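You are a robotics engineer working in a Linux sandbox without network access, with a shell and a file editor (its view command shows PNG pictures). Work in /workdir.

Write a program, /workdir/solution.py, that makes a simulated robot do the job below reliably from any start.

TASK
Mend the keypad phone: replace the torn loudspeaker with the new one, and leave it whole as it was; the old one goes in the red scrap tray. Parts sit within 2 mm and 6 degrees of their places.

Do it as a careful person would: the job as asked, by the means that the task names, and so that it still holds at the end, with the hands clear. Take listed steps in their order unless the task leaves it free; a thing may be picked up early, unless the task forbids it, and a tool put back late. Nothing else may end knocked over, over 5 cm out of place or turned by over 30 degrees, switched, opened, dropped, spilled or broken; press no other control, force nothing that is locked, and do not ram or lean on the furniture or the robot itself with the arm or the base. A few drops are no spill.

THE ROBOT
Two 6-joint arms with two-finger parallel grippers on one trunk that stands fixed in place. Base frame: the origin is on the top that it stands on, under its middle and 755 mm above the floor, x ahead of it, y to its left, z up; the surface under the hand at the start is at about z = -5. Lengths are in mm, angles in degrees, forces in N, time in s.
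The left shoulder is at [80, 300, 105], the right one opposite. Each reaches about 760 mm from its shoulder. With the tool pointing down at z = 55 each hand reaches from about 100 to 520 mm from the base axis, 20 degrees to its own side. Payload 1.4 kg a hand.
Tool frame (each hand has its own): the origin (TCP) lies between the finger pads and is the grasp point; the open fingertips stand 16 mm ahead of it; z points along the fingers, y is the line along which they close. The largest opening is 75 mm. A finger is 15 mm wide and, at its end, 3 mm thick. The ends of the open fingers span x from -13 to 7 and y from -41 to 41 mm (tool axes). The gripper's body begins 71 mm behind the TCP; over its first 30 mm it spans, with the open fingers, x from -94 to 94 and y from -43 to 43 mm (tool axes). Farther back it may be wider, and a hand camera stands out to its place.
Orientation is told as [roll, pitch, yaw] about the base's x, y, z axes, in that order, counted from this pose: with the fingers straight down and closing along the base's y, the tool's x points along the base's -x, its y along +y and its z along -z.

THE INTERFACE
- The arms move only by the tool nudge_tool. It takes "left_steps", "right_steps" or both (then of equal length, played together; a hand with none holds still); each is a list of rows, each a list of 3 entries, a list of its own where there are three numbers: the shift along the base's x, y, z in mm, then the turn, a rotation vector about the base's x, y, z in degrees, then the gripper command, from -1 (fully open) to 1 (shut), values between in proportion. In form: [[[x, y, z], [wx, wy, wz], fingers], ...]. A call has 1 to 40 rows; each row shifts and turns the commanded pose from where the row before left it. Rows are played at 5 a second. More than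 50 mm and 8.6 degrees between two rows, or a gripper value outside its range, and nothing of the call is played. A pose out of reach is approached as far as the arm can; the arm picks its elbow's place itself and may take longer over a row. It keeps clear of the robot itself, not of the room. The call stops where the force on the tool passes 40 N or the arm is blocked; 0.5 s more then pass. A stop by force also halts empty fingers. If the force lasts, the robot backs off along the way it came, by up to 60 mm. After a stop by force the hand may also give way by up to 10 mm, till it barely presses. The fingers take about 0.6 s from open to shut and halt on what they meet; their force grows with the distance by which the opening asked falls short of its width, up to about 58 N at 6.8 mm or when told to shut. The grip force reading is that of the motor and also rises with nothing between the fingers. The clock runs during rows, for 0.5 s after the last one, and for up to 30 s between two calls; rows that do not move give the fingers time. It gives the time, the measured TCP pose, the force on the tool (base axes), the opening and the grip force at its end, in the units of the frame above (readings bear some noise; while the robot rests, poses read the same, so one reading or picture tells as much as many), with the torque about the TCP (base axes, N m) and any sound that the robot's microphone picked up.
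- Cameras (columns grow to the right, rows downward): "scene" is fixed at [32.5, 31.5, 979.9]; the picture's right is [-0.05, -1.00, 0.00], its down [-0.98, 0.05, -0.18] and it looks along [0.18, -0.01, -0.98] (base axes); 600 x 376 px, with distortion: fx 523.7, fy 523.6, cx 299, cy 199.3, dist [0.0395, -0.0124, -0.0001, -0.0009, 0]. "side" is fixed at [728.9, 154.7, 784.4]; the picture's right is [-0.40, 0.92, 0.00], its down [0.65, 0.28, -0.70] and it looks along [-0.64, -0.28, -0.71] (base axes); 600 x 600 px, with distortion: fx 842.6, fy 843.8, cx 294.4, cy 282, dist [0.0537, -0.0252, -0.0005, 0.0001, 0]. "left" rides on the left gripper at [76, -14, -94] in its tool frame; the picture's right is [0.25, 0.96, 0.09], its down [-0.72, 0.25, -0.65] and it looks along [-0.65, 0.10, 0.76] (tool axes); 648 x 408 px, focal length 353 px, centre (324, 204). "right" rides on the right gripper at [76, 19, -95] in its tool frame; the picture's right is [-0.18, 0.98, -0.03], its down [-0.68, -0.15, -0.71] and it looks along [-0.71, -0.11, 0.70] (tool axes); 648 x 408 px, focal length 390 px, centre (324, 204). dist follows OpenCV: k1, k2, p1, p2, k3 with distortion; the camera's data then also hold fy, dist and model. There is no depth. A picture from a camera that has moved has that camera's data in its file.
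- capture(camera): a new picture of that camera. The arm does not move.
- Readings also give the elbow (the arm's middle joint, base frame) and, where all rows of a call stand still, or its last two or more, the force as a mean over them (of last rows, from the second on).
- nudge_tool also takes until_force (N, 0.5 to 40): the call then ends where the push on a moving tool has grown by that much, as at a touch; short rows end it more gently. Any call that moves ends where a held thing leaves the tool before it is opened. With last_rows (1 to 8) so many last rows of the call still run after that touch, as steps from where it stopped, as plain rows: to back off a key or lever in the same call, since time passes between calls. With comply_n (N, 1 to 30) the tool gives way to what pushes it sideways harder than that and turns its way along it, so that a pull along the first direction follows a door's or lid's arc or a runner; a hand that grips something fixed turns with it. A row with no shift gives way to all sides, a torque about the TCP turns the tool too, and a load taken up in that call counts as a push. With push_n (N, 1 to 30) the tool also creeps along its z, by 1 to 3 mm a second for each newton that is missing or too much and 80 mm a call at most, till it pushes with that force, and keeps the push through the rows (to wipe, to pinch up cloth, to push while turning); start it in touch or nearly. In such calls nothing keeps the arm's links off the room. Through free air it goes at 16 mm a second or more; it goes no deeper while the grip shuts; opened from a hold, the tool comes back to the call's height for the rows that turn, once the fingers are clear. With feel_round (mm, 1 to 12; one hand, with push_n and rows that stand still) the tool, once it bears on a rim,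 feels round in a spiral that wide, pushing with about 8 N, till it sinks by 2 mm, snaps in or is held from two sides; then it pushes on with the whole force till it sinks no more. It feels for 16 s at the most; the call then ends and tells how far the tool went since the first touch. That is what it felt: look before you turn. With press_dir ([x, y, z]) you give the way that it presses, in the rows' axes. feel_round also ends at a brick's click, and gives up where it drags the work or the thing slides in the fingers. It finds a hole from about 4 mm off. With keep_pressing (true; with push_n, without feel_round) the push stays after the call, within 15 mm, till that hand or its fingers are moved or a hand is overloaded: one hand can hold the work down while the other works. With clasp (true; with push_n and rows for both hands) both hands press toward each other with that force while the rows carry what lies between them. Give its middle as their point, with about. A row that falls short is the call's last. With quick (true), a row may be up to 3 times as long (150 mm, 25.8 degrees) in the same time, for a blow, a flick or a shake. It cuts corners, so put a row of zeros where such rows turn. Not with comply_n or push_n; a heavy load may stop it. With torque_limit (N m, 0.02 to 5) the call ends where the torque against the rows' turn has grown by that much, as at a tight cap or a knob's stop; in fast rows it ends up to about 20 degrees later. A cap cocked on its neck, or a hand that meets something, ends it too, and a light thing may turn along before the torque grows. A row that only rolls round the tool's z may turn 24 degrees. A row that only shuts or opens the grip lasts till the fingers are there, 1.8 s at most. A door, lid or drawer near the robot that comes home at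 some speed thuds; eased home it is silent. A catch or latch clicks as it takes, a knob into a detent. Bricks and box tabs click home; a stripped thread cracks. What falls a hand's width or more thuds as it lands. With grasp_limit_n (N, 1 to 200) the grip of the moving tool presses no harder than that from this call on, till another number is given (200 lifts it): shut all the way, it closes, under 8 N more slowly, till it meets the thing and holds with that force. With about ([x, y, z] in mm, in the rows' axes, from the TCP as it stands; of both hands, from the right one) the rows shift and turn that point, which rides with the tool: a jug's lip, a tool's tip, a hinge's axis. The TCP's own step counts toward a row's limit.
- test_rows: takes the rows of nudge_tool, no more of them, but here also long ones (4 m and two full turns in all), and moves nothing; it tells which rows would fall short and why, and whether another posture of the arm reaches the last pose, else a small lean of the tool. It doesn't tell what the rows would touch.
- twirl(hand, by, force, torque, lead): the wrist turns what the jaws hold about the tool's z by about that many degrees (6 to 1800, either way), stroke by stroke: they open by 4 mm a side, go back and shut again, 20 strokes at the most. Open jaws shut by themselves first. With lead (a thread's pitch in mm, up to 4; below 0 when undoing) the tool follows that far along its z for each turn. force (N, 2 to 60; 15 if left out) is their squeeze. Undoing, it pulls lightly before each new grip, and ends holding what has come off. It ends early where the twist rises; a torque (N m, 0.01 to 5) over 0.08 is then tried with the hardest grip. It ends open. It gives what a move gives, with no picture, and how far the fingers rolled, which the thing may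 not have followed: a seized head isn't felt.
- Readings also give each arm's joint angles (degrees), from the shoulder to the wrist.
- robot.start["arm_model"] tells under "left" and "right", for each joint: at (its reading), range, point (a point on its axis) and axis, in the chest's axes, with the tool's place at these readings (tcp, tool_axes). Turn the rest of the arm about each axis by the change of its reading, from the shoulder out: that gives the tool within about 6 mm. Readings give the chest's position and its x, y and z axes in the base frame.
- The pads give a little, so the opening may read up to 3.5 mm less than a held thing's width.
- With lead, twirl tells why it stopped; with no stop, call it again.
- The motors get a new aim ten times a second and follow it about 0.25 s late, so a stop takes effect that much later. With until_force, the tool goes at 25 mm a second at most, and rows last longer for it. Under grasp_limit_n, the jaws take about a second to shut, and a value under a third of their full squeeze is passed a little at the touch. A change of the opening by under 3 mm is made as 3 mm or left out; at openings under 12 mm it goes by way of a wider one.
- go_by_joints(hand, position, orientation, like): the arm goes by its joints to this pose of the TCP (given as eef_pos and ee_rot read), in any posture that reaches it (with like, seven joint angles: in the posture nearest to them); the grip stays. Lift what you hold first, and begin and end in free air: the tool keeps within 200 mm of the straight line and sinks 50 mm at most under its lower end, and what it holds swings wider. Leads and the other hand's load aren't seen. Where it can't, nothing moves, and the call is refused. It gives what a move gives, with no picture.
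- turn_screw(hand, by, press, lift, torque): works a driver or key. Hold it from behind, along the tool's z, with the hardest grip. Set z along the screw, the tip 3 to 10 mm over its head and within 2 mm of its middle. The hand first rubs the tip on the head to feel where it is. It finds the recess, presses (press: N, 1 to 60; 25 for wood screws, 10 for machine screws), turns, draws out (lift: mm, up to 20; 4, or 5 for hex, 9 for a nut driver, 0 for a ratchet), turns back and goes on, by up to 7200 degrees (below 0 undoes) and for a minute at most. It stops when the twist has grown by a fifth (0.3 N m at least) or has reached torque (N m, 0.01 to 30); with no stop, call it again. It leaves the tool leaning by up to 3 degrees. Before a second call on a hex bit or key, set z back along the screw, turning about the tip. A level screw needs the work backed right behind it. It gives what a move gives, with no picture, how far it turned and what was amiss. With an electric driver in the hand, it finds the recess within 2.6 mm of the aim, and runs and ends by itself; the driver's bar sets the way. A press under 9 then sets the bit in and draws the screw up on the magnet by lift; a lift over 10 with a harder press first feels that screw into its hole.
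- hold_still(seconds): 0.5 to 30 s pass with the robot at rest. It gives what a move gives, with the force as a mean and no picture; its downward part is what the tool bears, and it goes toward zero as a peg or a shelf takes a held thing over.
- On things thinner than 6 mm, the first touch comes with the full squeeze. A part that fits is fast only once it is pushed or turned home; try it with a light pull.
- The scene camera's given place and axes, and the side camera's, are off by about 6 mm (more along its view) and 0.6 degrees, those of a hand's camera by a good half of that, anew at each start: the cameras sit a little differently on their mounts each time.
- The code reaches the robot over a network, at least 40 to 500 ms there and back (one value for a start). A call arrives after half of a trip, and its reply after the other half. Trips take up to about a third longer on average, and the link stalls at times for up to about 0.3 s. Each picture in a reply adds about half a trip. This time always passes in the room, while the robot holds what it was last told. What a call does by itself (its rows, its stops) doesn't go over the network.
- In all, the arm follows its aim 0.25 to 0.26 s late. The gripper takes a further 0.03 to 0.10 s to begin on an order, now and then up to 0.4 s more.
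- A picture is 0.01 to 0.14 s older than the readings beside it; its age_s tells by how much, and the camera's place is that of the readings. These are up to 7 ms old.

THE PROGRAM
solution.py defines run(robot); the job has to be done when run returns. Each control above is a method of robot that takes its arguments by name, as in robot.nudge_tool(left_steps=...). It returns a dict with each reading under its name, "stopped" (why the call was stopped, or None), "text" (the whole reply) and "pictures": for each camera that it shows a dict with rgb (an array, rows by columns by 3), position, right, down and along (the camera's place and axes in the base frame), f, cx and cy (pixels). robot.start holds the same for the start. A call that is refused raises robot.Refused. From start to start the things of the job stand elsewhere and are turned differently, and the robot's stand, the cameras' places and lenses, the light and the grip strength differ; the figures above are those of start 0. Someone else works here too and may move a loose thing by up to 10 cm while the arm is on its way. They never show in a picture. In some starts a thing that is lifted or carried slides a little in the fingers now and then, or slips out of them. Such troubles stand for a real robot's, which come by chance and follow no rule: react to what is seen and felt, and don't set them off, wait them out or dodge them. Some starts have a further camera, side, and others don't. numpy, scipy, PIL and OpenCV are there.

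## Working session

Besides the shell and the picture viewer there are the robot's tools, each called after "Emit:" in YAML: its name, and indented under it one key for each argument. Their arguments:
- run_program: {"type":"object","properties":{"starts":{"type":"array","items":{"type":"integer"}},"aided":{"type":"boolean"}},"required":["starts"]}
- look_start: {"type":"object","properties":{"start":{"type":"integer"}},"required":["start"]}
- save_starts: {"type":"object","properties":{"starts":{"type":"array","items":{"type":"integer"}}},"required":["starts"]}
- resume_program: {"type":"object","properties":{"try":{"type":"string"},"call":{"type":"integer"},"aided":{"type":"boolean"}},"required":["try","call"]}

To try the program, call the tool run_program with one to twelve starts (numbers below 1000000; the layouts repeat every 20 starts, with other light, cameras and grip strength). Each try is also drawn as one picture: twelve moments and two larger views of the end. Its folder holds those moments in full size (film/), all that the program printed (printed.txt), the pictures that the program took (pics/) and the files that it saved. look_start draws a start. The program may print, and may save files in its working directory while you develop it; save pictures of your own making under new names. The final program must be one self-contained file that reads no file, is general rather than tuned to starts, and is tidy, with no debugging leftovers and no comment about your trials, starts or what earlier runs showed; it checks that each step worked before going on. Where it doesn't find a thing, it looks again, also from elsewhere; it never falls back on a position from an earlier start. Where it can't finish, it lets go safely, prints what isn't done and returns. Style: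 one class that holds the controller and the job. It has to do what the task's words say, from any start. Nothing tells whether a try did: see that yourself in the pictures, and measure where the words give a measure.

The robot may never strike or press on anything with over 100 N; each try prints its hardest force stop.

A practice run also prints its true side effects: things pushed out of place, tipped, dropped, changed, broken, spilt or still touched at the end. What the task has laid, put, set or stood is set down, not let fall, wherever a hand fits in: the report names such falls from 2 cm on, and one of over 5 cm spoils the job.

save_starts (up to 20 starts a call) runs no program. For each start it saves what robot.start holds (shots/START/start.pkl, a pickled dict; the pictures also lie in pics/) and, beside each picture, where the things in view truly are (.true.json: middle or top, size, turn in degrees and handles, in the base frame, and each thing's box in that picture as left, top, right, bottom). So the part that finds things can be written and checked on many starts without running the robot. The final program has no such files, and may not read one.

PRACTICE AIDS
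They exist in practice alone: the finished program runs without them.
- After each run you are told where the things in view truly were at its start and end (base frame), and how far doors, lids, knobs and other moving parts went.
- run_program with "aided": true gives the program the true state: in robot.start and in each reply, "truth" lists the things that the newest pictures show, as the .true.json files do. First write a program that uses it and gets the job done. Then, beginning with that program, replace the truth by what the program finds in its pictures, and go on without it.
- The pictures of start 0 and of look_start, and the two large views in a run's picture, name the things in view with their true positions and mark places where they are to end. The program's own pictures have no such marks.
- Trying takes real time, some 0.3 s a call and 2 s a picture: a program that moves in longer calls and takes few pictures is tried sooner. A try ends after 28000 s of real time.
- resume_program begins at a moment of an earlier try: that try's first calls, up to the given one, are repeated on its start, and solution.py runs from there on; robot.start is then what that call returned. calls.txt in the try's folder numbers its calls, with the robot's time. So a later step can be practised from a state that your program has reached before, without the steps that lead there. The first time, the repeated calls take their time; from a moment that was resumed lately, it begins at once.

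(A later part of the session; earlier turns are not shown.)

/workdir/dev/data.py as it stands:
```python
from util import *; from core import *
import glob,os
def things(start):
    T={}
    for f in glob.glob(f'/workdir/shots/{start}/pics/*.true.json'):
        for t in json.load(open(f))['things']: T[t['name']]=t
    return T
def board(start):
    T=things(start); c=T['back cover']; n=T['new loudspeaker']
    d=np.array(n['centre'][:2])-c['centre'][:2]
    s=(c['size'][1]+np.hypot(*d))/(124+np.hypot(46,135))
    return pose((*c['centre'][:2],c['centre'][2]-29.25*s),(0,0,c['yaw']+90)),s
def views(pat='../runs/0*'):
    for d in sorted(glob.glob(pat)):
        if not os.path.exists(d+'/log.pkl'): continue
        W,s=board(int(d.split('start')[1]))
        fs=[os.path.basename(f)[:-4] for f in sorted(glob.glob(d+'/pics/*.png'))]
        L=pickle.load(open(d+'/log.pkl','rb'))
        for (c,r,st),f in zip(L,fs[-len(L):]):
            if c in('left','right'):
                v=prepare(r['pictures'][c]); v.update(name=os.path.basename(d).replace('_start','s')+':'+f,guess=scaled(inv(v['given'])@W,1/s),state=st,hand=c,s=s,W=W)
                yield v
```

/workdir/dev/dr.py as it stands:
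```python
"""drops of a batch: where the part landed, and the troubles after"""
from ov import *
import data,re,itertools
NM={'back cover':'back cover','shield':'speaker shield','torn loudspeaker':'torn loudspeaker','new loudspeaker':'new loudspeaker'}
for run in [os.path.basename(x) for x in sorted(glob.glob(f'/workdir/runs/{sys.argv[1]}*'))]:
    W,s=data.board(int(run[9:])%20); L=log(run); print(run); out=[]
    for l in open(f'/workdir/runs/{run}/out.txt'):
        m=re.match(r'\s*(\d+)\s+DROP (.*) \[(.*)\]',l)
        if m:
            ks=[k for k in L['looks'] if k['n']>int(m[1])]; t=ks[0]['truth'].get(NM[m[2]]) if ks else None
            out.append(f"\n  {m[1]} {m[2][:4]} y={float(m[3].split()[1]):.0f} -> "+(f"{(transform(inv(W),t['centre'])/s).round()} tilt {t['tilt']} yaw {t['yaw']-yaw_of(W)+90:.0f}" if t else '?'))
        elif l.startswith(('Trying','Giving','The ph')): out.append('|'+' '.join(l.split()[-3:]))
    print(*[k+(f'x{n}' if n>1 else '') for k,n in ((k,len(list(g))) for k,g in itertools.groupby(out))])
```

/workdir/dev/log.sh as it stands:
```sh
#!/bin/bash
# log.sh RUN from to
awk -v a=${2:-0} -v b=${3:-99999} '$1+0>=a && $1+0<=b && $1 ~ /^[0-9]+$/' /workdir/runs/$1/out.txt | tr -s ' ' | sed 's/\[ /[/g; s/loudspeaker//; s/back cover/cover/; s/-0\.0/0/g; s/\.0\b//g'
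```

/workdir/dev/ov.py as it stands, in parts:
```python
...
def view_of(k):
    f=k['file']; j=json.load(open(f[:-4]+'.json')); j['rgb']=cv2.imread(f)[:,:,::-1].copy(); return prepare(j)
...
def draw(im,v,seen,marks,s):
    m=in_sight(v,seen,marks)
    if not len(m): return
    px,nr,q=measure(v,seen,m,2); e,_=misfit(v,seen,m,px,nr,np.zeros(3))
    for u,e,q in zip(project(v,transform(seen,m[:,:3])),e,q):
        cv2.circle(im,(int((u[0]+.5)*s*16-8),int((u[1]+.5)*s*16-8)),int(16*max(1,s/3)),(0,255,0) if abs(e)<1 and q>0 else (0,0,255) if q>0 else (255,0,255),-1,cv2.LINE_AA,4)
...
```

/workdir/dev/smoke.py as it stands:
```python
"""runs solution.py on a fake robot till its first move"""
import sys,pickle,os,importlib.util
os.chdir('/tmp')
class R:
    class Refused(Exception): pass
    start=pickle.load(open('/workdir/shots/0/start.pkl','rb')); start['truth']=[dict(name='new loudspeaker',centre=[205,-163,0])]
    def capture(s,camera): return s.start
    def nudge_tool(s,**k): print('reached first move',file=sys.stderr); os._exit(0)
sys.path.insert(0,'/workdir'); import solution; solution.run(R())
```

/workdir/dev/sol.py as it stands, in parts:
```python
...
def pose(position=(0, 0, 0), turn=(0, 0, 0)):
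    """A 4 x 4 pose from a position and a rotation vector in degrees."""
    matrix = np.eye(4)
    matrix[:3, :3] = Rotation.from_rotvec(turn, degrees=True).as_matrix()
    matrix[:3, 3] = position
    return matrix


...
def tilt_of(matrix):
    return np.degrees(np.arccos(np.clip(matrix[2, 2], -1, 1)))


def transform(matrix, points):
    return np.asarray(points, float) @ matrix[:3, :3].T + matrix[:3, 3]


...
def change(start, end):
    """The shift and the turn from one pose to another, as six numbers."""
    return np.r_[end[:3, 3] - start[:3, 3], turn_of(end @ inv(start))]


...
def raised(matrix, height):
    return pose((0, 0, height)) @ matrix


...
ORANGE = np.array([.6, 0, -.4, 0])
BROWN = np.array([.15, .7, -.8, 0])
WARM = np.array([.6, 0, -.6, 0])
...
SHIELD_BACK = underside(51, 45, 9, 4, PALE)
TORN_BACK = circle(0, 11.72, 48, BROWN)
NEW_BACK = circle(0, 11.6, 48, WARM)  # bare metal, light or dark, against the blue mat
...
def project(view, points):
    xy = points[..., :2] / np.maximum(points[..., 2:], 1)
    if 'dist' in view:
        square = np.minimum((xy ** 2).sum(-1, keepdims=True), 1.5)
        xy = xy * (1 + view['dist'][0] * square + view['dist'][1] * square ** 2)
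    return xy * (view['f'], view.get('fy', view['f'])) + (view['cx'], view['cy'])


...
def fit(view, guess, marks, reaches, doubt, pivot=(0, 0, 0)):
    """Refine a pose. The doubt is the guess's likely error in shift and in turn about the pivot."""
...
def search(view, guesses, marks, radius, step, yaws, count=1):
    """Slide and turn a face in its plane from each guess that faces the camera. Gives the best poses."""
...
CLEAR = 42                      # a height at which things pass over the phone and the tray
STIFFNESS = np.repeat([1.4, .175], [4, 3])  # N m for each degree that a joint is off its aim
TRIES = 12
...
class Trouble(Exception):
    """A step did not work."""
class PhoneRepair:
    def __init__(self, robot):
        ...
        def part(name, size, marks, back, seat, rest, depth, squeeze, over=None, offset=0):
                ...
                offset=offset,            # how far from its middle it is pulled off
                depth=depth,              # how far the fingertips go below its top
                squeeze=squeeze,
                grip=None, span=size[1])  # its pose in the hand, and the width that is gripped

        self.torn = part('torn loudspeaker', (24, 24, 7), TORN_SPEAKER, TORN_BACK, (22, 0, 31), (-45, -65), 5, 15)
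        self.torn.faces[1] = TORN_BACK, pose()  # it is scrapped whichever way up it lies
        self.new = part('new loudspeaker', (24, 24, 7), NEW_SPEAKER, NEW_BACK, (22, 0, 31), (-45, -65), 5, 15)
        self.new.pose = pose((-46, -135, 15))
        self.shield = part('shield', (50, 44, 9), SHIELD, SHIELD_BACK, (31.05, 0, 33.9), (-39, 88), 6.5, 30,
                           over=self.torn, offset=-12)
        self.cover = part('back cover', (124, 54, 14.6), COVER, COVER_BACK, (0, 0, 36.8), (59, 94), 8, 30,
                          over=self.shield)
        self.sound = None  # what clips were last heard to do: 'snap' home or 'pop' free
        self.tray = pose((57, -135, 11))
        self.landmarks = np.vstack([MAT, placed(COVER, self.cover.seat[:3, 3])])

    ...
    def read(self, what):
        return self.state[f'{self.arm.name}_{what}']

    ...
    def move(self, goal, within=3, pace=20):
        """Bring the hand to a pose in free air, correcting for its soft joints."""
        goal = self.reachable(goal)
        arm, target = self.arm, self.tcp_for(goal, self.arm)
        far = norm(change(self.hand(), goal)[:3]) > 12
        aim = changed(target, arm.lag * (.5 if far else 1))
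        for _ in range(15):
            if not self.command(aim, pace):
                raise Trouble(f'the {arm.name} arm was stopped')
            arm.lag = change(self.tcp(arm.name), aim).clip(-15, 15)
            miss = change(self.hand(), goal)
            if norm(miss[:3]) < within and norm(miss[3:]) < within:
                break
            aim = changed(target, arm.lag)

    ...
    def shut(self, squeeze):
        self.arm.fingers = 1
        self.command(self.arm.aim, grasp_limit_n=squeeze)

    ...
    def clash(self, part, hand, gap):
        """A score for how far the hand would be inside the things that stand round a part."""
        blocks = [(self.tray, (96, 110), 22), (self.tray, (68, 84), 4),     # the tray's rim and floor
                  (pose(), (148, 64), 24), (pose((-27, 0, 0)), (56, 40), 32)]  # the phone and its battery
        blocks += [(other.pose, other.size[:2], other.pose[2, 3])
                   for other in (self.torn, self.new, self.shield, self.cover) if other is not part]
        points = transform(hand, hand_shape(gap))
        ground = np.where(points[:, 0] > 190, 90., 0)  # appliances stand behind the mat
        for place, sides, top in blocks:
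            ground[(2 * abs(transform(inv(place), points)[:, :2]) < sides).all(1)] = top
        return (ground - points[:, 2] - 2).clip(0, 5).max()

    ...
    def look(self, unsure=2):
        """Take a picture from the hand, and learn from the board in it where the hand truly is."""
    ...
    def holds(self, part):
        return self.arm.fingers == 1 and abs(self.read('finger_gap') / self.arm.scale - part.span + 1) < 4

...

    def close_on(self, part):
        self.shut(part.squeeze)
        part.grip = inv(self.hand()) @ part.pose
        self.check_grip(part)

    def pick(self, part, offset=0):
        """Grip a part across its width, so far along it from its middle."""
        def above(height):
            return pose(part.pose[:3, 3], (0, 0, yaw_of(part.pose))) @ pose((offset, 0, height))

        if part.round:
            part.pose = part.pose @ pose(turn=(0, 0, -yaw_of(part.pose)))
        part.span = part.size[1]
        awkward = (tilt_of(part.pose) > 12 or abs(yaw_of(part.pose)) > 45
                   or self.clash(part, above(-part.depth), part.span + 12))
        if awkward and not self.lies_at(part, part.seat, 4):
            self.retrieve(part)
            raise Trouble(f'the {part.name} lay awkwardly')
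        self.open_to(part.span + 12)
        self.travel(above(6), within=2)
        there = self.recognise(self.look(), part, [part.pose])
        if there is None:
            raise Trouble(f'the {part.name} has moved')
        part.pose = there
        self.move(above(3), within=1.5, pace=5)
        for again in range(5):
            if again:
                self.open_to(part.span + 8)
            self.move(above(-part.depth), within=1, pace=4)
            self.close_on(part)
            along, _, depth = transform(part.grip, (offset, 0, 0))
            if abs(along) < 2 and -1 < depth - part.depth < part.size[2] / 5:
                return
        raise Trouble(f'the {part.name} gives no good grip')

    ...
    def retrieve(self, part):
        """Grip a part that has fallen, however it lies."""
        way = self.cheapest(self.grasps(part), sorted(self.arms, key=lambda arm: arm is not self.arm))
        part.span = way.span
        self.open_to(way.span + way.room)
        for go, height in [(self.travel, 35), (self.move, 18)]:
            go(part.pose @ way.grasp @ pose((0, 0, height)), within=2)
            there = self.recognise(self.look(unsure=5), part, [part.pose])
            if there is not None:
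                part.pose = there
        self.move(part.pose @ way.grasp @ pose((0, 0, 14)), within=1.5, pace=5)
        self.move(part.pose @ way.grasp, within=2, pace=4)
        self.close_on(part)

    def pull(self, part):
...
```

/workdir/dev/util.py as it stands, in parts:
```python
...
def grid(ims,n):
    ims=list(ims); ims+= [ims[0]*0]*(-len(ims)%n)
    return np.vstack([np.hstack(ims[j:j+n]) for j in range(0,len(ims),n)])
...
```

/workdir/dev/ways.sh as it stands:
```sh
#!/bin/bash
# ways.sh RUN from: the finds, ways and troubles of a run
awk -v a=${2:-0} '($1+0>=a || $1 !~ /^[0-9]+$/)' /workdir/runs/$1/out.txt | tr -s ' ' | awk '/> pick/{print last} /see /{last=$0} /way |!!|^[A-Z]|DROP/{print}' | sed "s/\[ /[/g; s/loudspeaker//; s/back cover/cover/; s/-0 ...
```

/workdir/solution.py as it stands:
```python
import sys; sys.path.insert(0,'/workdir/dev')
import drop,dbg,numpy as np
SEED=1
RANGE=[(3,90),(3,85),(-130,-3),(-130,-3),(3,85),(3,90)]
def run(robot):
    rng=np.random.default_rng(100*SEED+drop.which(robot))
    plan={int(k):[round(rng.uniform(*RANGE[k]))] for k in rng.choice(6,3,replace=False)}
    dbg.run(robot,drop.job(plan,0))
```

Emit:
run_program:
  starts: [0,1,2,3,4,5,6,7]
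  aided: true

```text
start 0: the program ran to its end; ended at 572 s after 552 calls; force stops 0; side effects: none; picture: runs/037_start0/film.png
truly, at the start (base frame, mm): new loudspeaker middle [205.0, -163.0, 11.0], turned -94.0 degrees; phone body middle [257.0, -40.0, 21.0], turned -94.0 degrees; back cover middle [257.0, -40.0, 28.0], turned -94.0 degrees; red scrap tray top [301.0, -170.0, 5.0], turned -94.0 degrees; parcel scale tare button middle [475.0, -275.0, 14.0], slid to -0.0 (shut 0.0, open 2.0); bare phone case middle [332.0, 355.0, 1.0], turned -90.0 degrees; empty yellow-topped sleeve middle [316.0, 244.0, -4.0]; sponge middle [256.0, -308.0, 11.0]; scrap tray middle [301.0, -170.0, 12.0], turned -94.0 degrees; sealer time dial middle [421.0, 482.0, 29.0], turned to -45.0 degrees (shut -45.0, open 45.0); parcel scale middle [575.0, -295.0, 4.0], turned -134.0 degrees; bare phone case middle [308.0, 465.0, 1.0], turned -96.0 degrees; curing lamp start key middle [518.0, -89.0, 58.0], slid to -0.0 (shut 0.0, open 2.0); sealer arm middle [579.0, 470.0, 147.0], turned to -20.0 degrees (shut -20.0, open 0.0); heat sealer middle [583.0, 382.0, 52.0], turned -94.0 degrees; print key middle [563.0, 93.0, 78.0], slid to -0.0 (shut 0.0, open 2.0)
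truly, at the end (base frame, mm): new loudspeaker middle [278.0, -41.0, 26.0], turned 5.0 degrees; phone battery middle [232.0, -39.0, 27.0], turned -94.0 degrees; phone body middle [257.0, -40.0, 21.0], turned -94.0 degrees; speaker shield middle [286.0, -42.0, 28.0], turned -94.0 degrees; back cover middle [257.0, -40.0, 28.0], turned -94.0 degrees; torn loudspeaker middle [305.0, -171.0, 8.0], turned -94.0 degrees; red scrap tray top [301.0, -170.0, 5.0], turned -94.0 degrees; parcel scale tare button middle [475.0, -275.0, 14.0], slid to -0.0 (shut 0.0, open 2.0); bare phone case middle [332.0, 355.0, 1.0], turned -90.0 degrees; empty yellow-topped sleeve middle [316.0, 244.0, -4.0]; sponge middle [256.0, -308.0, 11.0]; scrap tray middle [301.0, -170.0, 12.0], turned -94.0 degrees; parcel scale middle [575.0, -295.0, 4.0], turned -134.0 degrees; bare phone case middle [308.0, 465.0, 1.0], turned -96.0 degrees; curing lamp start key middle [518.0, -89.0, 58.0], slid to -0.0 (shut 0.0, open 2.0); sealer arm middle [579.0, 470.0, 147.0], turned to -20.0 degrees (shut -20.0, open 0.0)
truly, parts that move: parcel scale tare button slides from 0 (shut) to 2 (open) mm: -0 at the start, -0 to -0 on the way, -0 at the end; sealer time dial turns from -45 (shut) to 45 (open) degrees: -45 at the start, -45 to -45 on the way, -45 at the end; curing lamp start key slides from 0 (shut) to 2 (open) mm: -0 at the start, -0 to -0 on the way, -0 at the end; sealer arm turns from -20 (shut) to 0 (open) degrees: -20 at the start, -20 to -20 on the way, -20 at the end; print key slides from 0 (shut) to 2 (open) mm: -0 at the start, -0 to -0 on the way, -0 at the end; label printer lid turns from 0 (shut) to 105 (open) degrees: -0 at the start, -0 to -0 on the way, -0 at the end; curing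 lamp drawer slides from 0 (shut) to 175 (open) mm: 0 at the start, 0 to 0 on the way, 0 at the end
drop shield at 52
Trying again: the right arm was stopped.
Trying again: the shield lay awkwardly.
The phone is mended. 
calls 552 looks 118 sim 571.9 real 700 clicks 2

start 1: the program ran to its end; ended at 728 s after 542 calls; force stops 0; side effects: none; picture: runs/037_start1/film.png
truly, at the start (base frame, mm): new loudspeaker middle [231.0, -162.0, 13.0], turned -87.0 degrees; phone body middle [267.0, -34.0, 22.0], turned -87.0 degrees; back cover middle [267.0, -34.0, 30.0], turned -87.0 degrees; red scrap tray top [327.0, -157.0, 6.0], turned -87.0 degrees; sponge middle [299.0, -281.0, 13.0]; empty yellow-topped sleeve middle [293.0, 274.0, -2.0]; scrap tray middle [327.0, -157.0, 13.0], turned -87.0 degrees; parcel scale tare button middle [544.0, -226.0, 15.0], slid to -0.0 (shut 0.0, open 2.0); bare phone case middle [276.0, 395.0, 2.0], turned -86.0 degrees; print key middle [556.0, 153.0, 79.0], slid to -0.0 (shut 0.0, open 2.0); label printer middle [574.0, 182.0, 37.0], turned -87.0 degrees; sealer time dial middle [369.0, 523.0, 30.0], turned to -45.0 degrees (shut -45.0, open 45.0); label printer lid middle [623.0, 184.0, 83.0], turned to -0.0 degrees (shut 0.0, open 105.0); bare phone case middle [251.0, 490.0, 2.0], turned -88.0 degrees; sealer arm middle [526.0, 530.0, 148.0], turned to -20.0 degrees (shut -20.0, open 0.0); heat sealer middle [541.0, 443.0, 54.0], turned -87.0 degrees
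truly, at the end (base frame, mm): new loudspeaker middle [288.0, -33.0, 28.0], turned -87.0 degrees; phone body middle [267.0, -35.0, 22.0], turned -87.0 degrees; back cover middle [267.0, -35.0, 30.0], turned -87.0 degrees; torn loudspeaker middle [329.0, -159.0, 9.0], turned -92.0 degrees; red scrap tray top [327.0, -157.0, 6.0], turned -87.0 degrees; sponge middle [299.0, -281.0, 13.0]; empty yellow-topped sleeve middle [293.0, 274.0, -2.0]; scrap tray middle [327.0, -157.0, 13.0], turned -87.0 degrees; parcel scale tare button middle [544.0, -226.0, 15.0], slid to -0.0 (shut 0.0, open 2.0); bare phone case middle [276.0, 395.0, 2.0], turned -86.0 degrees; print key middle [556.0, 153.0, 79.0], slid to -0.0 (shut 0.0, open 2.0); label printer middle [574.0, 182.0, 37.0], turned -87.0 degrees; sealer time dial middle [369.0, 523.0, 30.0], turned to -45.0 degrees (shut -45.0, open 45.0); label printer lid middle [623.0, 184.0, 83.0], turned to -0.0 degrees (shut 0.0, open 105.0); bare phone case middle [251.0, 490.0, 2.0], turned -88.0 degrees; sealer arm middle [526.0, 530.0, 148.0], turned to -20.0 degrees (shut -20.0, open 0.0)
truly, parts that move: parcel scale tare button slides from 0 (shut) to 2 (open) mm: -0 at the start, -0 to -0 on the way, -0 at the end; print key slides from 0 (shut) to 2 (open) mm: -0 at the start, -0 to -0 on the way, -0 at the end; sealer time dial turns from -45 (shut) to 45 (open) degrees: -45 at the start, -45 to -45 on the way, -45 at the end; label printer lid turns from 0 (shut) to 105 (open) degrees: -0 at the start, -0 to -0 on the way, -0 at the end; sealer arm turns from -20 (shut) to 0 (open) degrees: -20 at the start, -20 to -20 on the way, -20 at the end; curing lamp start key slides from 0 (shut) to 2 (open) mm: -0 at the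 start, -0 to -0 on the way, -0 at the end; curing lamp drawer slides from 0 (shut) to 175 (open) mm: 0 at the start, 0 to 0 on the way, 0 at the end
drop back cover at 54
Trying again: the right arm was stopped.
Trying again: the back cover lay awkwardly.
The phone is mended. 
calls 542 looks 96 sim 728.1 real 814 clicks 2

start 2: the program ran to its end; ended at 597 s after 442 calls; force stops 0; side effects: none; picture: runs/037_start2/film.png
truly, at the start (base frame, mm): new loudspeaker middle [211.0, -200.0, 11.0], turned -86.0 degrees; phone body middle [250.0, -50.0, 22.0], turned -86.0 degrees; back cover middle [250.0, -50.0, 31.0], turned -86.0 degrees; red scrap tray top [322.0, -191.0, 3.0], turned -86.0 degrees; sponge middle [294.0, -315.0, 8.0]; scrap tray middle [322.0, -191.0, 10.0], turned -86.0 degrees; empty yellow-topped sleeve middle [272.0, 240.0, -6.0]; parcel scale tare button middle [547.0, -274.0, 11.0], slid to -0.0 (shut 0.0, open 2.0); bare phone case middle [237.0, 348.0, -2.0], turned -86.0 degrees; sealer time dial middle [341.0, 491.0, 26.0], turned to -45.0 degrees (shut -45.0, open 45.0); print key middle [539.0, 127.0, 75.0], slid to -0.0 (shut 0.0, open 2.0); sealer arm middle [498.0, 503.0, 144.0], turned to -20.0 degrees (shut -20.0, open 0.0); label printer middle [556.0, 156.0, 33.0], turned -86.0 degrees; heat sealer middle [515.0, 416.0, 50.0], turned -86.0 degrees; label printer lid middle [604.0, 160.0, 78.0], turned to -0.0 degrees (shut 0.0, open 105.0); bare phone case middle [231.0, 458.0, -2.0], turned -88.0 degrees
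truly, at the end (base frame, mm): new loudspeaker middle [273.0, -49.0, 29.0], turned -86.0 degrees; phone body middle [250.0, -50.0, 22.0], turned -86.0 degrees; back cover middle [250.0, -50.0, 31.0], turned -86.0 degrees; torn loudspeaker middle [324.0, -193.0, 6.0], turned -83.0 degrees; red scrap tray top [322.0, -191.0, 3.0], turned -86.0 degrees; sponge middle [294.0, -315.0, 8.0]; scrap tray middle [322.0, -191.0, 10.0], turned -86.0 degrees; empty yellow-topped sleeve middle [272.0, 240.0, -6.0]; parcel scale tare button middle [547.0, -274.0, 11.0], slid to -0.0 (shut 0.0, open 2.0); bare phone case middle [237.0, 348.0, -2.0], turned -86.0 degrees; sealer time dial middle [341.0, 491.0, 26.0], turned to -45.0 degrees (shut -45.0, open 45.0); print key middle [539.0, 127.0, 75.0], slid to -0.0 (shut 0.0, open 2.0); sealer arm middle [498.0, 503.0, 144.0], turned to -20.0 degrees (shut -20.0, open 0.0); label printer middle [556.0, 156.0, 33.0], turned -86.0 degrees; heat sealer middle [515.0, 416.0, 50.0], turned -86.0 degrees; label printer lid middle [604.0, 160.0, 78.0], turned to -0.0 degrees (shut 0.0, open 105.0)
truly, parts that move: parcel scale tare button slides from 0 (shut) to 2 (open) mm: -0 at the start, -0 to -0 on the way, -0 at the end; sealer time dial turns from -45 (shut) to 45 (open) degrees: -45 at the start, -45 to -45 on the way, -45 at the end; print key slides from 0 (shut) to 2 (open) mm: -0 at the start, -0 to -0 on the way, -0 at the end; sealer arm turns from -20 (shut) to 0 (open) degrees: -20 at the start, -20 to -20 on the way, -20 at the end; label printer lid turns from 0 (shut) to 105 (open) degrees: -0 at the start, -0 to -0 on the way, -0 at the end; curing lamp start key slides from 0 (shut) to 2 (open) mm: -0 at the start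, -0 to -0 on the way, -0 at the end; curing lamp drawer slides from 0 (shut) to 175 (open) mm: 0 at the start, 0 to 0 on the way, 0 at the end
Trying again: the shield lay awkwardly.
drop new loudspeaker at -92
Trying again: the right arm was stopped.
The phone is mended. 
calls 442 looks 87 sim 597.0 real 690 clicks 2

start 3: the program ran to its end; ended at 470 s after 431 calls; force stops 0; side effects: none; picture: runs/037_start3/film.png
truly, at the start (base frame, mm): new loudspeaker middle [219.0, -122.0, 8.0], turned -83.0 degrees; phone body middle [246.0, 11.0, 17.0], turned -83.0 degrees; back cover middle [246.0, 11.0, 25.0], turned -83.0 degrees; red scrap tray top [316.0, -110.0, 1.0], turned -83.0 degrees; print key middle [522.0, 225.0, 74.0], slid to -0.0 (shut 0.0, open 2.0); sponge middle [298.0, -228.0, 7.0]; label printer middle [538.0, 255.0, 32.0], turned -83.0 degrees; empty yellow-topped sleeve middle [251.0, 326.0, -7.0]; label printer lid middle [586.0, 261.0, 77.0], turned to -0.0 degrees (shut 0.0, open 105.0); label roll middle [586.0, 261.0, 38.0], turned -83.0 degrees; parcel scale tare button middle [548.0, -192.0, 10.0], slid to -0.0 (shut 0.0, open 2.0); scrap tray middle [316.0, -110.0, 8.0], turned -83.0 degrees; curing lamp drawer middle [538.0, 73.0, 4.0], slid to 0.0 (shut 0.0, open 175.0); curing lamp start key middle [513.0, 38.0, 54.0], slid to -0.0 (shut 0.0, open 2.0); curing lamp middle [573.0, 78.0, 22.0], turned -83.0 degrees; label printer cord middle [673.0, 307.0, 7.0]
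truly, at the end (base frame, mm): new loudspeaker middle [266.0, 13.0, 23.0], turned -83.0 degrees; phone body middle [246.0, 11.0, 17.0], turned -83.0 degrees; back cover middle [246.0, 11.0, 25.0], turned -83.0 degrees; torn loudspeaker middle [306.0, -93.0, 4.0], turned -86.0 degrees; red scrap tray top [316.0, -110.0, 1.0], turned -83.0 degrees; print key middle [522.0, 225.0, 74.0], slid to -0.0 (shut 0.0, open 2.0); sponge middle [298.0, -228.0, 7.0]; label printer middle [538.0, 255.0, 32.0], turned -83.0 degrees; empty yellow-topped sleeve middle [251.0, 326.0, -7.0]; label printer lid middle [586.0, 261.0, 77.0], turned to -0.0 degrees (shut 0.0, open 105.0); parcel scale tare button middle [548.0, -192.0, 10.0], slid to -0.0 (shut 0.0, open 2.0); scrap tray middle [316.0, -110.0, 8.0], turned -83.0 degrees; curing lamp drawer middle [538.0, 73.0, 4.0], slid to 0.0 (shut 0.0, open 175.0); curing lamp start key middle [513.0, 38.0, 54.0], slid to -0.0 (shut 0.0, open 2.0); curing lamp middle [573.0, 78.0, 22.0], turned -83.0 degrees; label printer cord middle [673.0, 307.0, 7.0]
truly, parts that move: print key slides from 0 (shut) to 2 (open) mm: -0 at the start, -0 to -0 on the way, -0 at the end; label printer lid turns from 0 (shut) to 105 (open) degrees: -0 at the start, -0 to -0 on the way, -0 at the end; parcel scale tare button slides from 0 (shut) to 2 (open) mm: -0 at the start, -0 to -0 on the way, -0 at the end; curing lamp drawer slides from 0 (shut) to 175 (open) mm: 0 at the start, 0 to 0 on the way, 0 at the end; curing lamp start key slides from 0 (shut) to 2 (open) mm: -0 at the start, -0 to -0 on the way, -0 at the end
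Trying again: the shield lay awkwardly.
drop torn loudspeaker at -117
Trying again: the right arm was stopped.
The phone is mended. 
calls 431 looks 85 sim 470.4 real 587 clicks 2

start 4: the program ran to its end; ended at 694 s after 545 calls; force stops 0; side effects: none; picture: runs/037_start4/film.png
truly, at the start (base frame, mm): new loudspeaker middle [225.0, -93.0, 15.0], turned -82.0 degrees; phone body middle [251.0, 50.0, 25.0], turned -82.0 degrees; back cover middle [251.0, 50.0, 34.0], turned -82.0 degrees; red scrap tray top [328.0, -78.0, 8.0], turned -82.0 degrees; print key middle [518.0, 233.0, 80.0], slid to -0.0 (shut 0.0, open 2.0); sponge middle [293.0, -219.0, 13.0]; parcel scale tare button middle [531.0, -264.0, 16.0], slid to -0.0 (shut 0.0, open 2.0); label printer middle [533.0, 263.0, 38.0], turned -83.0 degrees; label printer lid middle [582.0, 269.0, 83.0], turned to -0.0 degrees (shut 0.0, open 105.0); empty yellow-topped sleeve middle [246.0, 334.0, -1.0]; label roll middle [582.0, 269.0, 44.0], turned -83.0 degrees; parcel scale middle [598.0, -187.0, 6.0], turned -74.0 degrees; scrap tray middle [328.0, -78.0, 15.0], turned -82.0 degrees; bare phone case middle [201.0, 445.0, 3.0], turned -74.0 degrees; curing lamp drawer middle [533.0, 82.0, 11.0], slid to 0.0 (shut 0.0, open 175.0); curing lamp start key middle [508.0, 47.0, 60.0], slid to -0.0 (shut 0.0, open 2.0)
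truly, at the end (base frame, mm): new loudspeaker middle [225.0, -93.0, 15.0], turned -82.0 degrees; phone battery middle [224.0, 46.0, 32.0], turned -82.0 degrees; phone body middle [251.0, 50.0, 25.0], turned -82.0 degrees; speaker shield middle [198.0, 132.0, 8.0], turned -82.0 degrees; back cover middle [298.0, 154.0, 11.0], turned -82.0 degrees; torn loudspeaker middle [217.0, -37.0, 7.0], turned 57.0 degrees; red scrap tray top [328.0, -78.0, 8.0], turned -82.0 degrees; print key middle [518.0, 233.0, 80.0], slid to -0.0 (shut 0.0, open 2.0); sponge middle [293.0, -219.0, 13.0]; parcel scale tare button middle [531.0, -264.0, 16.0], slid to -0.0 (shut 0.0, open 2.0); label printer middle [533.0, 263.0, 38.0], turned -83.0 degrees; label printer lid middle [582.0, 269.0, 83.0], turned to -0.0 degrees (shut 0.0, open 105.0); empty yellow-topped sleeve middle [246.0, 334.0, -1.0]; label roll middle [582.0, 269.0, 44.0], turned -83.0 degrees; parcel scale middle [598.0, -187.0, 6.0], turned -74.0 degrees; scrap tray middle [328.0, -78.0, 15.0], turned -82.0 degrees
truly, parts that move: print key slides from 0 (shut) to 2 (open) mm: -0 at the start, -0 to -0 on the way, -0 at the end; parcel scale tare button slides from 0 (shut) to 2 (open) mm: -0 at the start, -0 to -0 on the way, -0 at the end; label printer lid turns from 0 (shut) to 105 (open) degrees: -0 at the start, -0 to -0 on the way, -0 at the end; curing lamp drawer slides from 0 (shut) to 175 (open) mm: 0 at the start, 0 to 0 on the way, 0 at the end; curing lamp start key slides from 0 (shut) to 2 (open) mm: -0 at the start, -0 to -0 on the way, -0 at the end
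Trying again: the torn loudspeaker lay awkwardly.
Trying again: the torn loudspeaker lay awkwardly.
Giving up: the torn loudspeaker does not go to its place.
Not done: scrap the torn loudspeaker; put in the new loudspeaker; put back the shield; put back the back cover 
calls 545 looks 118 sim 693.8 real 786 clicks 0

start 5: the program ran to its end; ended at 508 s after 487 calls; force stops 0; side effects: none; picture: runs/037_start5/film.png
truly, at the start (base frame, mm): new loudspeaker middle [197.0, -198.0, 9.0], turned -96.0 degrees; phone body middle [257.0, -70.0, 20.0], turned -96.0 degrees; back cover middle [257.0, -70.0, 27.0], turned -96.0 degrees; red scrap tray top [299.0, -209.0, 2.0], turned -96.0 degrees; bare phone case middle [318.0, 339.0, -2.0], turned -92.0 degrees; empty yellow-topped sleeve middle [328.0, 212.0, -6.0]; parcel scale tare button middle [495.0, -369.0, 11.0], slid to -0.0 (shut 0.0, open 2.0); scrap tray middle [299.0, -209.0, 9.0], turned -96.0 degrees; sealer time dial middle [442.0, 446.0, 26.0], turned to -45.0 degrees (shut -45.0, open 45.0); sponge middle [249.0, -337.0, 8.0]; bare phone case middle [296.0, 441.0, -2.0], turned -96.0 degrees; curing lamp start key middle [518.0, -127.0, 55.0], slid to -0.0 (shut 0.0, open 2.0); parcel scale middle [589.0, -328.0, 1.0], turned -99.0 degrees; sealer arm middle [598.0, 429.0, 144.0], turned to -20.0 degrees (shut -20.0, open 0.0); heat sealer middle [599.0, 341.0, 50.0], turned -96.0 degrees; bare phone case middle [338.0, 528.0, -2.0], turned -93.0 degrees
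truly, at the end (base frame, mm): new loudspeaker middle [278.0, -72.0, 26.0], turned -96.0 degrees; phone battery middle [230.0, -67.0, 26.0], turned -96.0 degrees; phone body middle [257.0, -70.0, 20.0], turned -96.0 degrees; speaker shield middle [287.0, -73.0, 27.0], turned -96.0 degrees; back cover middle [257.0, -70.0, 27.0], turned -96.0 degrees; torn loudspeaker middle [300.0, -210.0, 6.0], turned -96.0 degrees; red scrap tray top [299.0, -209.0, 2.0], turned -96.0 degrees; bare phone case middle [318.0, 339.0, -2.0], turned -92.0 degrees; empty yellow-topped sleeve middle [328.0, 212.0, -6.0]; parcel scale tare button middle [495.0, -369.0, 11.0], slid to -0.0 (shut 0.0, open 2.0); scrap tray middle [299.0, -209.0, 9.0], turned -96.0 degrees; sealer time dial middle [442.0, 446.0, 26.0], turned to -45.0 degrees (shut -45.0, open 45.0); sponge middle [249.0, -337.0, 8.0]; bare phone case middle [296.0, 441.0, -2.0], turned -96.0 degrees; curing lamp start key middle [518.0, -127.0, 55.0], slid to -0.0 (shut 0.0, open 2.0); parcel scale middle [589.0, -328.0, 1.0], turned -99.0 degrees
truly, parts that move: parcel scale tare button slides from 0 (shut) to 2 (open) mm: -0 at the start, -0 to -0 on the way, -0 at the end; sealer time dial turns from -45 (shut) to 45 (open) degrees: -45 at the start, -45 to -45 on the way, -45 at the end; curing lamp start key slides from 0 (shut) to 2 (open) mm: -0 at the start, -0 to -0 on the way, -0 at the end; sealer arm turns from -20 (shut) to 0 (open) degrees: -20 at the start, -20 to -20 on the way, -20 at the end; print key slides from 0 (shut) to 2 (open) mm: -0 at the start, -0 to -0 on the way, -0 at the end; curing lamp drawer slides from 0 (shut) to 175 (open) mm: 0 at the start, 0 to 0 on the way, 0 at the end; label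 printer lid turns from 0 (shut) to 105 (open) degrees: -0 at the start, -0 to -0 on the way, -0 at the end
drop back cover at 21
Trying again: the right arm was stopped.
Trying again: the back cover lay awkwardly.
The phone is mended. 
calls 487 looks 97 sim 508.1 real 628 clicks 2

start 6: the program ran to its end; ended at 407 s after 369 calls; force stops 0; side effects: none; picture: runs/037_start6/film.png
truly, at the start (base frame, mm): new loudspeaker middle [179.0, -139.0, 19.0], turned -85.0 degrees; phone body middle [216.0, 11.0, 30.0], turned -85.0 degrees; back cover middle [216.0, 11.0, 38.0], turned -85.0 degrees; red scrap tray top [290.0, -129.0, 10.0], turned -85.0 degrees; print key middle [504.0, 191.0, 82.0], slid to -0.0 (shut 0.0, open 2.0); label printer middle [520.0, 220.0, 41.0], turned -85.0 degrees; sponge middle [263.0, -253.0, 16.0]; label printer lid middle [569.0, 225.0, 86.0], turned to -0.0 degrees (shut 0.0, open 105.0); empty yellow-topped sleeve middle [236.0, 302.0, 1.0]; label roll middle [569.0, 225.0, 46.0], turned -85.0 degrees; parcel scale tare button middle [505.0, -165.0, 19.0], slid to -0.0 (shut 0.0, open 2.0); scrap tray middle [290.0, -129.0, 18.0], turned -85.0 degrees; bare phone case middle [191.0, 411.0, 5.0], turned -92.0 degrees; parcel scale middle [606.0, -180.0, 9.0], turned -131.0 degrees; label printer cord middle [658.0, 268.0, 16.0]; heat sealer middle [477.0, 480.0, 57.0], turned -85.0 degrees
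truly, at the end (base frame, mm): new loudspeaker middle [240.0, 13.0, 36.0], turned -85.0 degrees; phone body middle [216.0, 11.0, 30.0], turned -85.0 degrees; back cover middle [216.0, 11.0, 38.0], turned -85.0 degrees; torn loudspeaker middle [301.0, -106.0, 14.0], turned -84.0 degrees; red scrap tray top [290.0, -129.0, 10.0], turned -85.0 degrees; print key middle [504.0, 191.0, 82.0], slid to -0.0 (shut 0.0, open 2.0); label printer middle [520.0, 220.0, 41.0], turned -85.0 degrees; sponge middle [263.0, -253.0, 16.0]; label printer lid middle [569.0, 225.0, 86.0], turned to -0.0 degrees (shut 0.0, open 105.0); empty yellow-topped sleeve middle [236.0, 302.0, 1.0]; label roll middle [569.0, 225.0, 46.0], turned -85.0 degrees; parcel scale tare button middle [505.0, -165.0, 19.0], slid to -0.0 (shut 0.0, open 2.0); scrap tray middle [290.0, -129.0, 18.0], turned -85.0 degrees; bare phone case middle [191.0, 411.0, 5.0], turned -92.0 degrees; parcel scale middle [606.0, -180.0, 9.0], turned -131.0 degrees; heat sealer middle [477.0, 480.0, 57.0], turned -85.0 degrees
truly, parts that move: print key slides from 0 (shut) to 2 (open) mm: -0 at the start, -0 to -0 on the way, -0 at the end; label printer lid turns from 0 (shut) to 105 (open) degrees: -0 at the start, -0 to -0 on the way, -0 at the end; parcel scale tare button slides from 0 (shut) to 2 (open) mm: -0 at the start, -0 to -0 on the way, -0 at the end; sealer arm turns from -20 (shut) to 0 (open) degrees: -20 at the start, -20 to -20 on the way, -20 at the end; curing lamp start key slides from 0 (shut) to 2 (open) mm: -0 at the start, -0 to -0 on the way, -0 at the end; curing lamp drawer slides from 0 (shut) to 175 (open) mm: 0 at the start, 0 to 0 on the way, 0 at the end
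Trying again: the shield lay awkwardly.
drop back cover at 87
Trying again: the left arm was stopped.
The phone is mended. 
calls 369 looks 80 sim 406.8 real 519 clicks 2

start 7: the program ran to its end; ended at 617 s after 584 calls; force stops 0; side effects: none; picture: runs/037_start7/film.png
truly, at the start (base frame, mm): new loudspeaker middle [215.0, -137.0, 12.0], turned -88.0 degrees; phone body middle [252.0, -9.0, 21.0], turned -88.0 degrees; back cover middle [252.0, -9.0, 29.0], turned -88.0 degrees; red scrap tray top [311.0, -133.0, 5.0], turned -88.0 degrees; parcel scale tare button middle [471.0, -276.0, 15.0], slid to -0.0 (shut 0.0, open 2.0); empty yellow-topped sleeve middle [285.0, 297.0, -3.0]; sponge middle [257.0, -257.0, 12.0]; bare phone case middle [291.0, 415.0, 1.0], turned -84.0 degrees; print key middle [541.0, 160.0, 78.0], slid to -0.0 (shut 0.0, open 2.0); parcel scale middle [558.0, -222.0, 5.0], turned -91.0 degrees; scrap tray middle [311.0, -133.0, 12.0], turned -88.0 degrees; label printer middle [560.0, 188.0, 37.0], turned -91.0 degrees; label printer lid middle [609.0, 187.0, 82.0], turned to -0.0 degrees (shut 0.0, open 105.0); sealer arm middle [534.0, 538.0, 148.0], turned to -20.0 degrees (shut -20.0, open 0.0); heat sealer middle [544.0, 451.0, 53.0], turned -91.0 degrees; curing lamp start key middle [506.0, -23.0, 58.0], slid to -0.0 (shut 0.0, open 2.0)
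truly, at the end (base frame, mm): new loudspeaker middle [226.0, -119.0, 4.0], turned -88.0 degrees; phone battery middle [227.0, -10.0, 27.0], turned -88.0 degrees; phone body middle [252.0, -9.0, 21.0], turned -88.0 degrees; speaker shield middle [212.0, 71.0, 6.0], turned -87.0 degrees; back cover middle [304.0, 81.0, 8.0], turned -88.0 degrees; torn loudspeaker middle [311.0, -134.0, 8.0], turned -87.0 degrees; red scrap tray top [310.0, -133.0, 5.0], turned -88.0 degrees; parcel scale tare button middle [471.0, -276.0, 15.0], slid to -0.0 (shut 0.0, open 2.0); empty yellow-topped sleeve middle [285.0, 297.0, -3.0]; sponge middle [257.0, -257.0, 12.0]; bare phone case middle [291.0, 415.0, 1.0], turned -84.0 degrees; print key middle [541.0, 160.0, 78.0], slid to -0.0 (shut 0.0, open 2.0); parcel scale middle [558.0, -222.0, 5.0], turned -91.0 degrees; scrap tray middle [310.0, -133.0, 12.0], turned -88.0 degrees; label printer middle [560.0, 188.0, 37.0], turned -91.0 degrees; label printer lid middle [609.0, 187.0, 82.0], turned to -0.0 degrees (shut 0.0, open 105.0)
truly, parts that move: parcel scale tare button slides from 0 (shut) to 2 (open) mm: -0 at the start, -0 to -0 on the way, -0 at the end; print key slides from 0 (shut) to 2 (open) mm: -0 at the start, -0 to -0 on the way, -0 at the end; label printer lid turns from 0 (shut) to 105 (open) degrees: -0 at the start, -0 to -0 on the way, -0 at the end; sealer arm turns from -20 (shut) to 0 (open) degrees: -20 at the start, -20 to -20 on the way, -20 at the end; curing lamp start key slides from 0 (shut) to 2 (open) mm: -0 at the start, -0 to -0 on the way, -0 at the end; curing lamp drawer slides from 0 (shut) to 175 (open) mm: 0 at the start, 0 to 0 on the way, 0 at the end
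Trying again: the new loudspeaker slipped from the fingers.
Trying again: the new loudspeaker slipped from the fingers.
Giving up: the new loudspeaker does not go to its place.
Not done: put in the new loudspeaker; put back the shield; put back the back cover 
calls 584 looks 79 sim 616.7 real 738 clicks 0
```

```bash
cd /workdir/dev && python dr.py 037 | grep -v '^$' | sed 's/|arm was stopped. //; s/loudspeaker //g' | cut -c1-170; bash ways.sh 037_start4 | grep -A9 "DROP torn"; bash ways.sh 037_start7 | grep -A7 "DROP new"
```

```text
037_start0
  64 back y=4 -> [-0. 19. 32.] tilt 19 yaw -1 |cover lay awkwardly. 
  250 new  y=-5 -> [13.  3. 36.] tilt 90 yaw 268 |lay awkwardly. 
  385 shie y=53 -> [-12.  51.  12.] tilt 21 yaw -1 |shield lay awkwardly. |phone is mended.
037_start1
  112 shie y=28 -> [24. 35. 20.] tilt 52 yaw 1 |shield lay awkwardly. 
  327 shie y=81 -> [-28.  77.  11.] tilt 17 yaw -7 |shield lay awkwardly. 
  446 back y=54 -> [33. 57. 15.] tilt 21 yaw -6 |cover lay awkwardly. |phone is mended.
037_start2
  73 back y=40 -> [12. 44. 23.] tilt 41 yaw -5 |cover lay awkwardly. 
  174 shie y=56 -> [14. 51. 13.] tilt 20 yaw 6 |shield lay awkwardly. 
  301 new  y=-95 -> [-24. -94.   2.] tilt 0 yaw 0 |phone is mended.
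037_start3
  77 back y=79 -> [38. 78.  7.] tilt 0 yaw 1 
  156 shie y=74 -> [-14.  78.  13.] tilt 17 yaw -5 |shield lay awkwardly. 
  259 torn y=-117 -> [  49. -116.    7.] tilt 180 yaw -3 |phone is mended.
037_start4
  153 torn y=-83 -> [ 14. -57.   3.] tilt 180 yaw 144 |lay awkwardly.x11 |to its place.
037_start5
  119 shie y=45 -> [25. 44. 17.] tilt 35 yaw -1 |shield lay awkwardly. 
  269 new  y=-82 -> [-24. -87.   3.] tilt 0 yaw 0 
  376 back y=22 -> [11. 32. 24.] tilt 46 yaw -6 |cover lay awkwardly. |phone is mended.
037_start6
  154 torn y=-113 -> [  69. -115.    7.] tilt 0 yaw 1 
  209 shie y=40 -> [-5. 45. 16.] tilt 33 yaw 0 |shield lay awkwardly. 
  313 back y=86 -> [55. 86.  7.] tilt 0 yaw 0 |phone is mended.
037_start7
  75 back y=68 -> [28. 70.  7.] tilt 0 yaw 0 
  231 new  y=-121 -> [ -32. -117.    2.] tilt 0 yaw 0 |from the fingers.x11 |to its place.
 153 DROP torn  [22 -83 46 -0 0 -0]
 the right arm was stopped.
 164 see torn  1.00 [11 -57 6 4 -12 -0]
 164 way right cost -10 hand [12 -57 1 2 -13 15] grasp [0 0 -5 0 0 15] span 24 room 12
 the torn  lay awkwardly.
 177 way right cost 0 hand [-47 -78 5 -0 -10 14] yaw 0 angle 0
 199 see torn  0.92 [-50 -77 8 -2 -12 0]
 199 way right cost -8 hand [-49 -77 3 -4 -11 14] grasp [0 0 -5 0 0 15] span 24 room 12
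 the torn  lay awkwardly.
 213 way right cost 0 hand [-46 -78 5 -5 -9 14] yaw 0 angle 0
 231 DROP new  [-37 -121 50 0 -0 0]
 the right arm was stopped.
 240 see new  1.00 [-33 -116 5 0 -0 0]
 the new  slipped from the fingers.
 275 see new  0.99 [-33 -116 6 0 0 0]
 the new  slipped from the fingers.
 304 see new  0.98 [-33 -116 5 0 0 -0]
 the new  slipped from the fingers.
```

```bash
cd /workdir/dev && bash log.sh 037_start7 240 272 | grep -E "see|look" | sed 's/dbias[^]]*]//' | cut -c1-130; python - <<'E'
from t23 import *
ims=[]
for run,n in (('037_start4',164),('037_start4',199),('037_start7',240),('037_start7',245)):
    k=look(run,n); v=view_of(k); S=k['parts'][-1]['seen']; im=up(v['rgb'],2); draw(im,v,S,TORN_BACK,2); u=(2*project(v,S[:3,3])).astype(int)+200
    ims.append(np.pad(im,((200,200),(200,200),(0,0)))[u[1]-190:u[1]+190,u[0]-170:u[0]+170])
cv2.imwrite('../view/a.png',grid(ims,4))
E
```

```text
 240 look r hits 248 hand [-37.8 -115.7 69 -0.3 0 -0.3]  gap 75.1
 240 see new  1.00 [-33 -116.6 5.8 0 -0.1 0] inhand [4.8 -0.5 -63.2 0.3 0 0.3]
 248 look r hits 176 hand [-34.1 -117.4 10.7 -0.2 0.3 0.1]  gap 33.1
 248 see new  0.98 [-33.2 -116.5 6.4 0 0.2 0] inhand [0.9 0.9 -4.3 0.2 -0.1 -0.1]
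 269 look r hits 164 hand [-32.4 -128.2 8 -2.4 -0.3 -0.5]  gap 0
```

View /workdir/view/a.png

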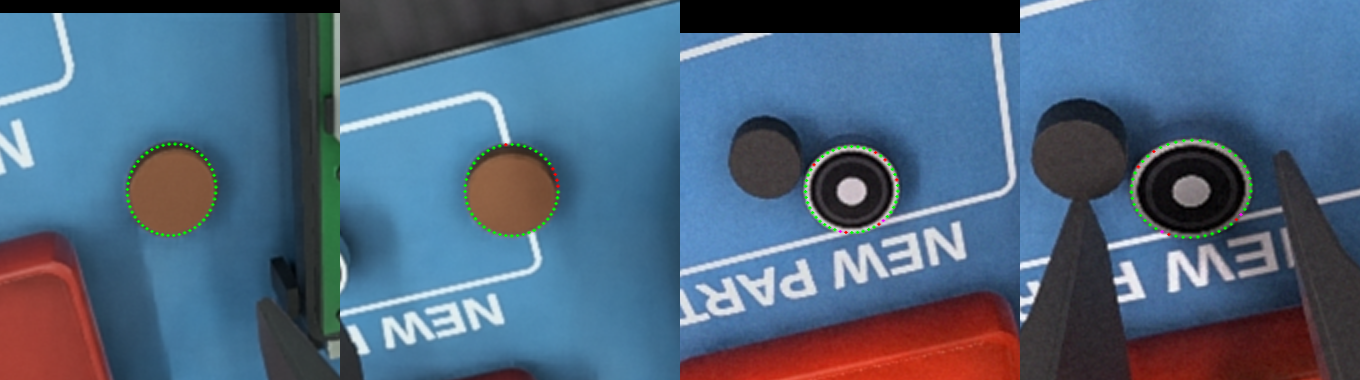

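```bash
cd /workdir/dev && python - <<'E'
s=open('tail.py').read()
s=s.replace("""        blocks = [(self.tray, (96, 110), 22), (self.tray, (68, 84), 4),     # the tray's rim and floor
                  (pose(), (148, 64), 24), (pose((-27, 0, 0)), (56, 40), 32)]  # the phone and its battery
""","""        if any(norm(change(missed, hand)) < 20 for missed in self.missed):
            return 5
        blocks = [(self.tray, (96, 110), 22), (self.tray, (68, 84), 4),        # the tray's rim and floor
                  (pose(), (148, 64), 24), (pose((-27, 0, 0)), (56, 40), 32),  # the phone and its battery
                  (STAND, (20, 20), STAND[2, 3])]
""")
s=s.replace("""        self.new.pose = pose((-46, -135, 15))
""","""        self.new.pose = raised(STAND, 7)
""")
s=s.replace("""STIFFNESS = np""","""STAND = pose((-46, -135, 8))    # the top of the new part's stand, which is built into the board
STIFFNESS = np""")
s=s.replace("""        self.tray = pose((57, -135, 11))
""","""        self.missed = []   # hand poses at which the fingers shut on nothing
        self.tray = pose((57, -135, 11))
""")
s=s.replace("""    def close_on(self, part):
        self.shut(part.squeeze)
""","""    def close_on(self, part, hand):
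        self.move(hand, within=1, pace=4)
        self.shut(part.squeeze)
        if not self.holds(part):
            self.missed.append(hand)
""")
s=s.replace("""            self.move(above(-part.depth), within=1, pace=4)
            self.close_on(part)
""","""            self.close_on(part, above(-part.depth))
""")
s=s.replace("""        self.move(part.pose @ way.grasp, within=2, pace=4)
        self.close_on(part)
""","""        self.close_on(part, part.pose @ way.grasp)
""")
s=s.replace("""                raise Trouble(f'the {arm.name} arm was stopped')""","""                raise Trouble(self.state['stopped'] or f'the {arm.name} arm fell short')""")
open('tail.py','w').write(s)
s=open('head.py').read()
s=s.replace("BROWN = np.array([.15, .7, -.8, 0])","BROWN = np.array([.3, .9, -.7, 0])")
open('head.py','w').write(s)
E
cat head.py tail.py > sol.py; cat > t28.py <<'E'
from t23 import *
for run,ns in (('033_start3',(179,184,209,222,244,249,276,281,283,289)),('037_start4',(164,170,199,205)),('037_start3',(264,))):
  W,s=data.board(int(run[-1])); o=[]
  for n in ns:
        k=look(run,n); v=view_of(k); c=transform(inv(W),k['truth']['torn loudspeaker']['centre'])/s+(0,0,3.5); M=TORN_BACK
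        f=fit(v,search(v,[k['seen']@pose(c)],M,9,.6,[0])[0],M,(5,3,2),(5,8)); T=inv(k['seen'])@f.seen; o.append(f"{f.share:.2f}/z{T[2,3]:.1f}/{tilt_of(T):.0f}")
  print(*o)
E
python t28.py
```

```text
1.00/z4.3/3 1.00/z4.9/3 1.00/z7.2/1 0.67/z6.9/1 0.98/z6.2/0 0.94/z5.3/1 1.00/z12.1/1 1.00/z11.1/2 0.98/z8.5/3 0.98/z9.6/0
1.00/z3.8/4 1.00/z6.1/1 0.96/z4.7/3 0.96/z6.4/0
1.00/z12.5/1
```

```bash
cd /workdir/dev && sed -i 's/TORN_BACK = circle(0, 11.72/TORN_BACK = circle(0, 11.65/' head.py && sed -i "s/# the top of the new part's stand, which is built into the board/# the top of the new part's stand/" tail.py && cat head.py tail.py > sol.py && python smoke.py 2>&1 | tail -1; cp sol.py sol_038.py
```

```text
reached first move
```

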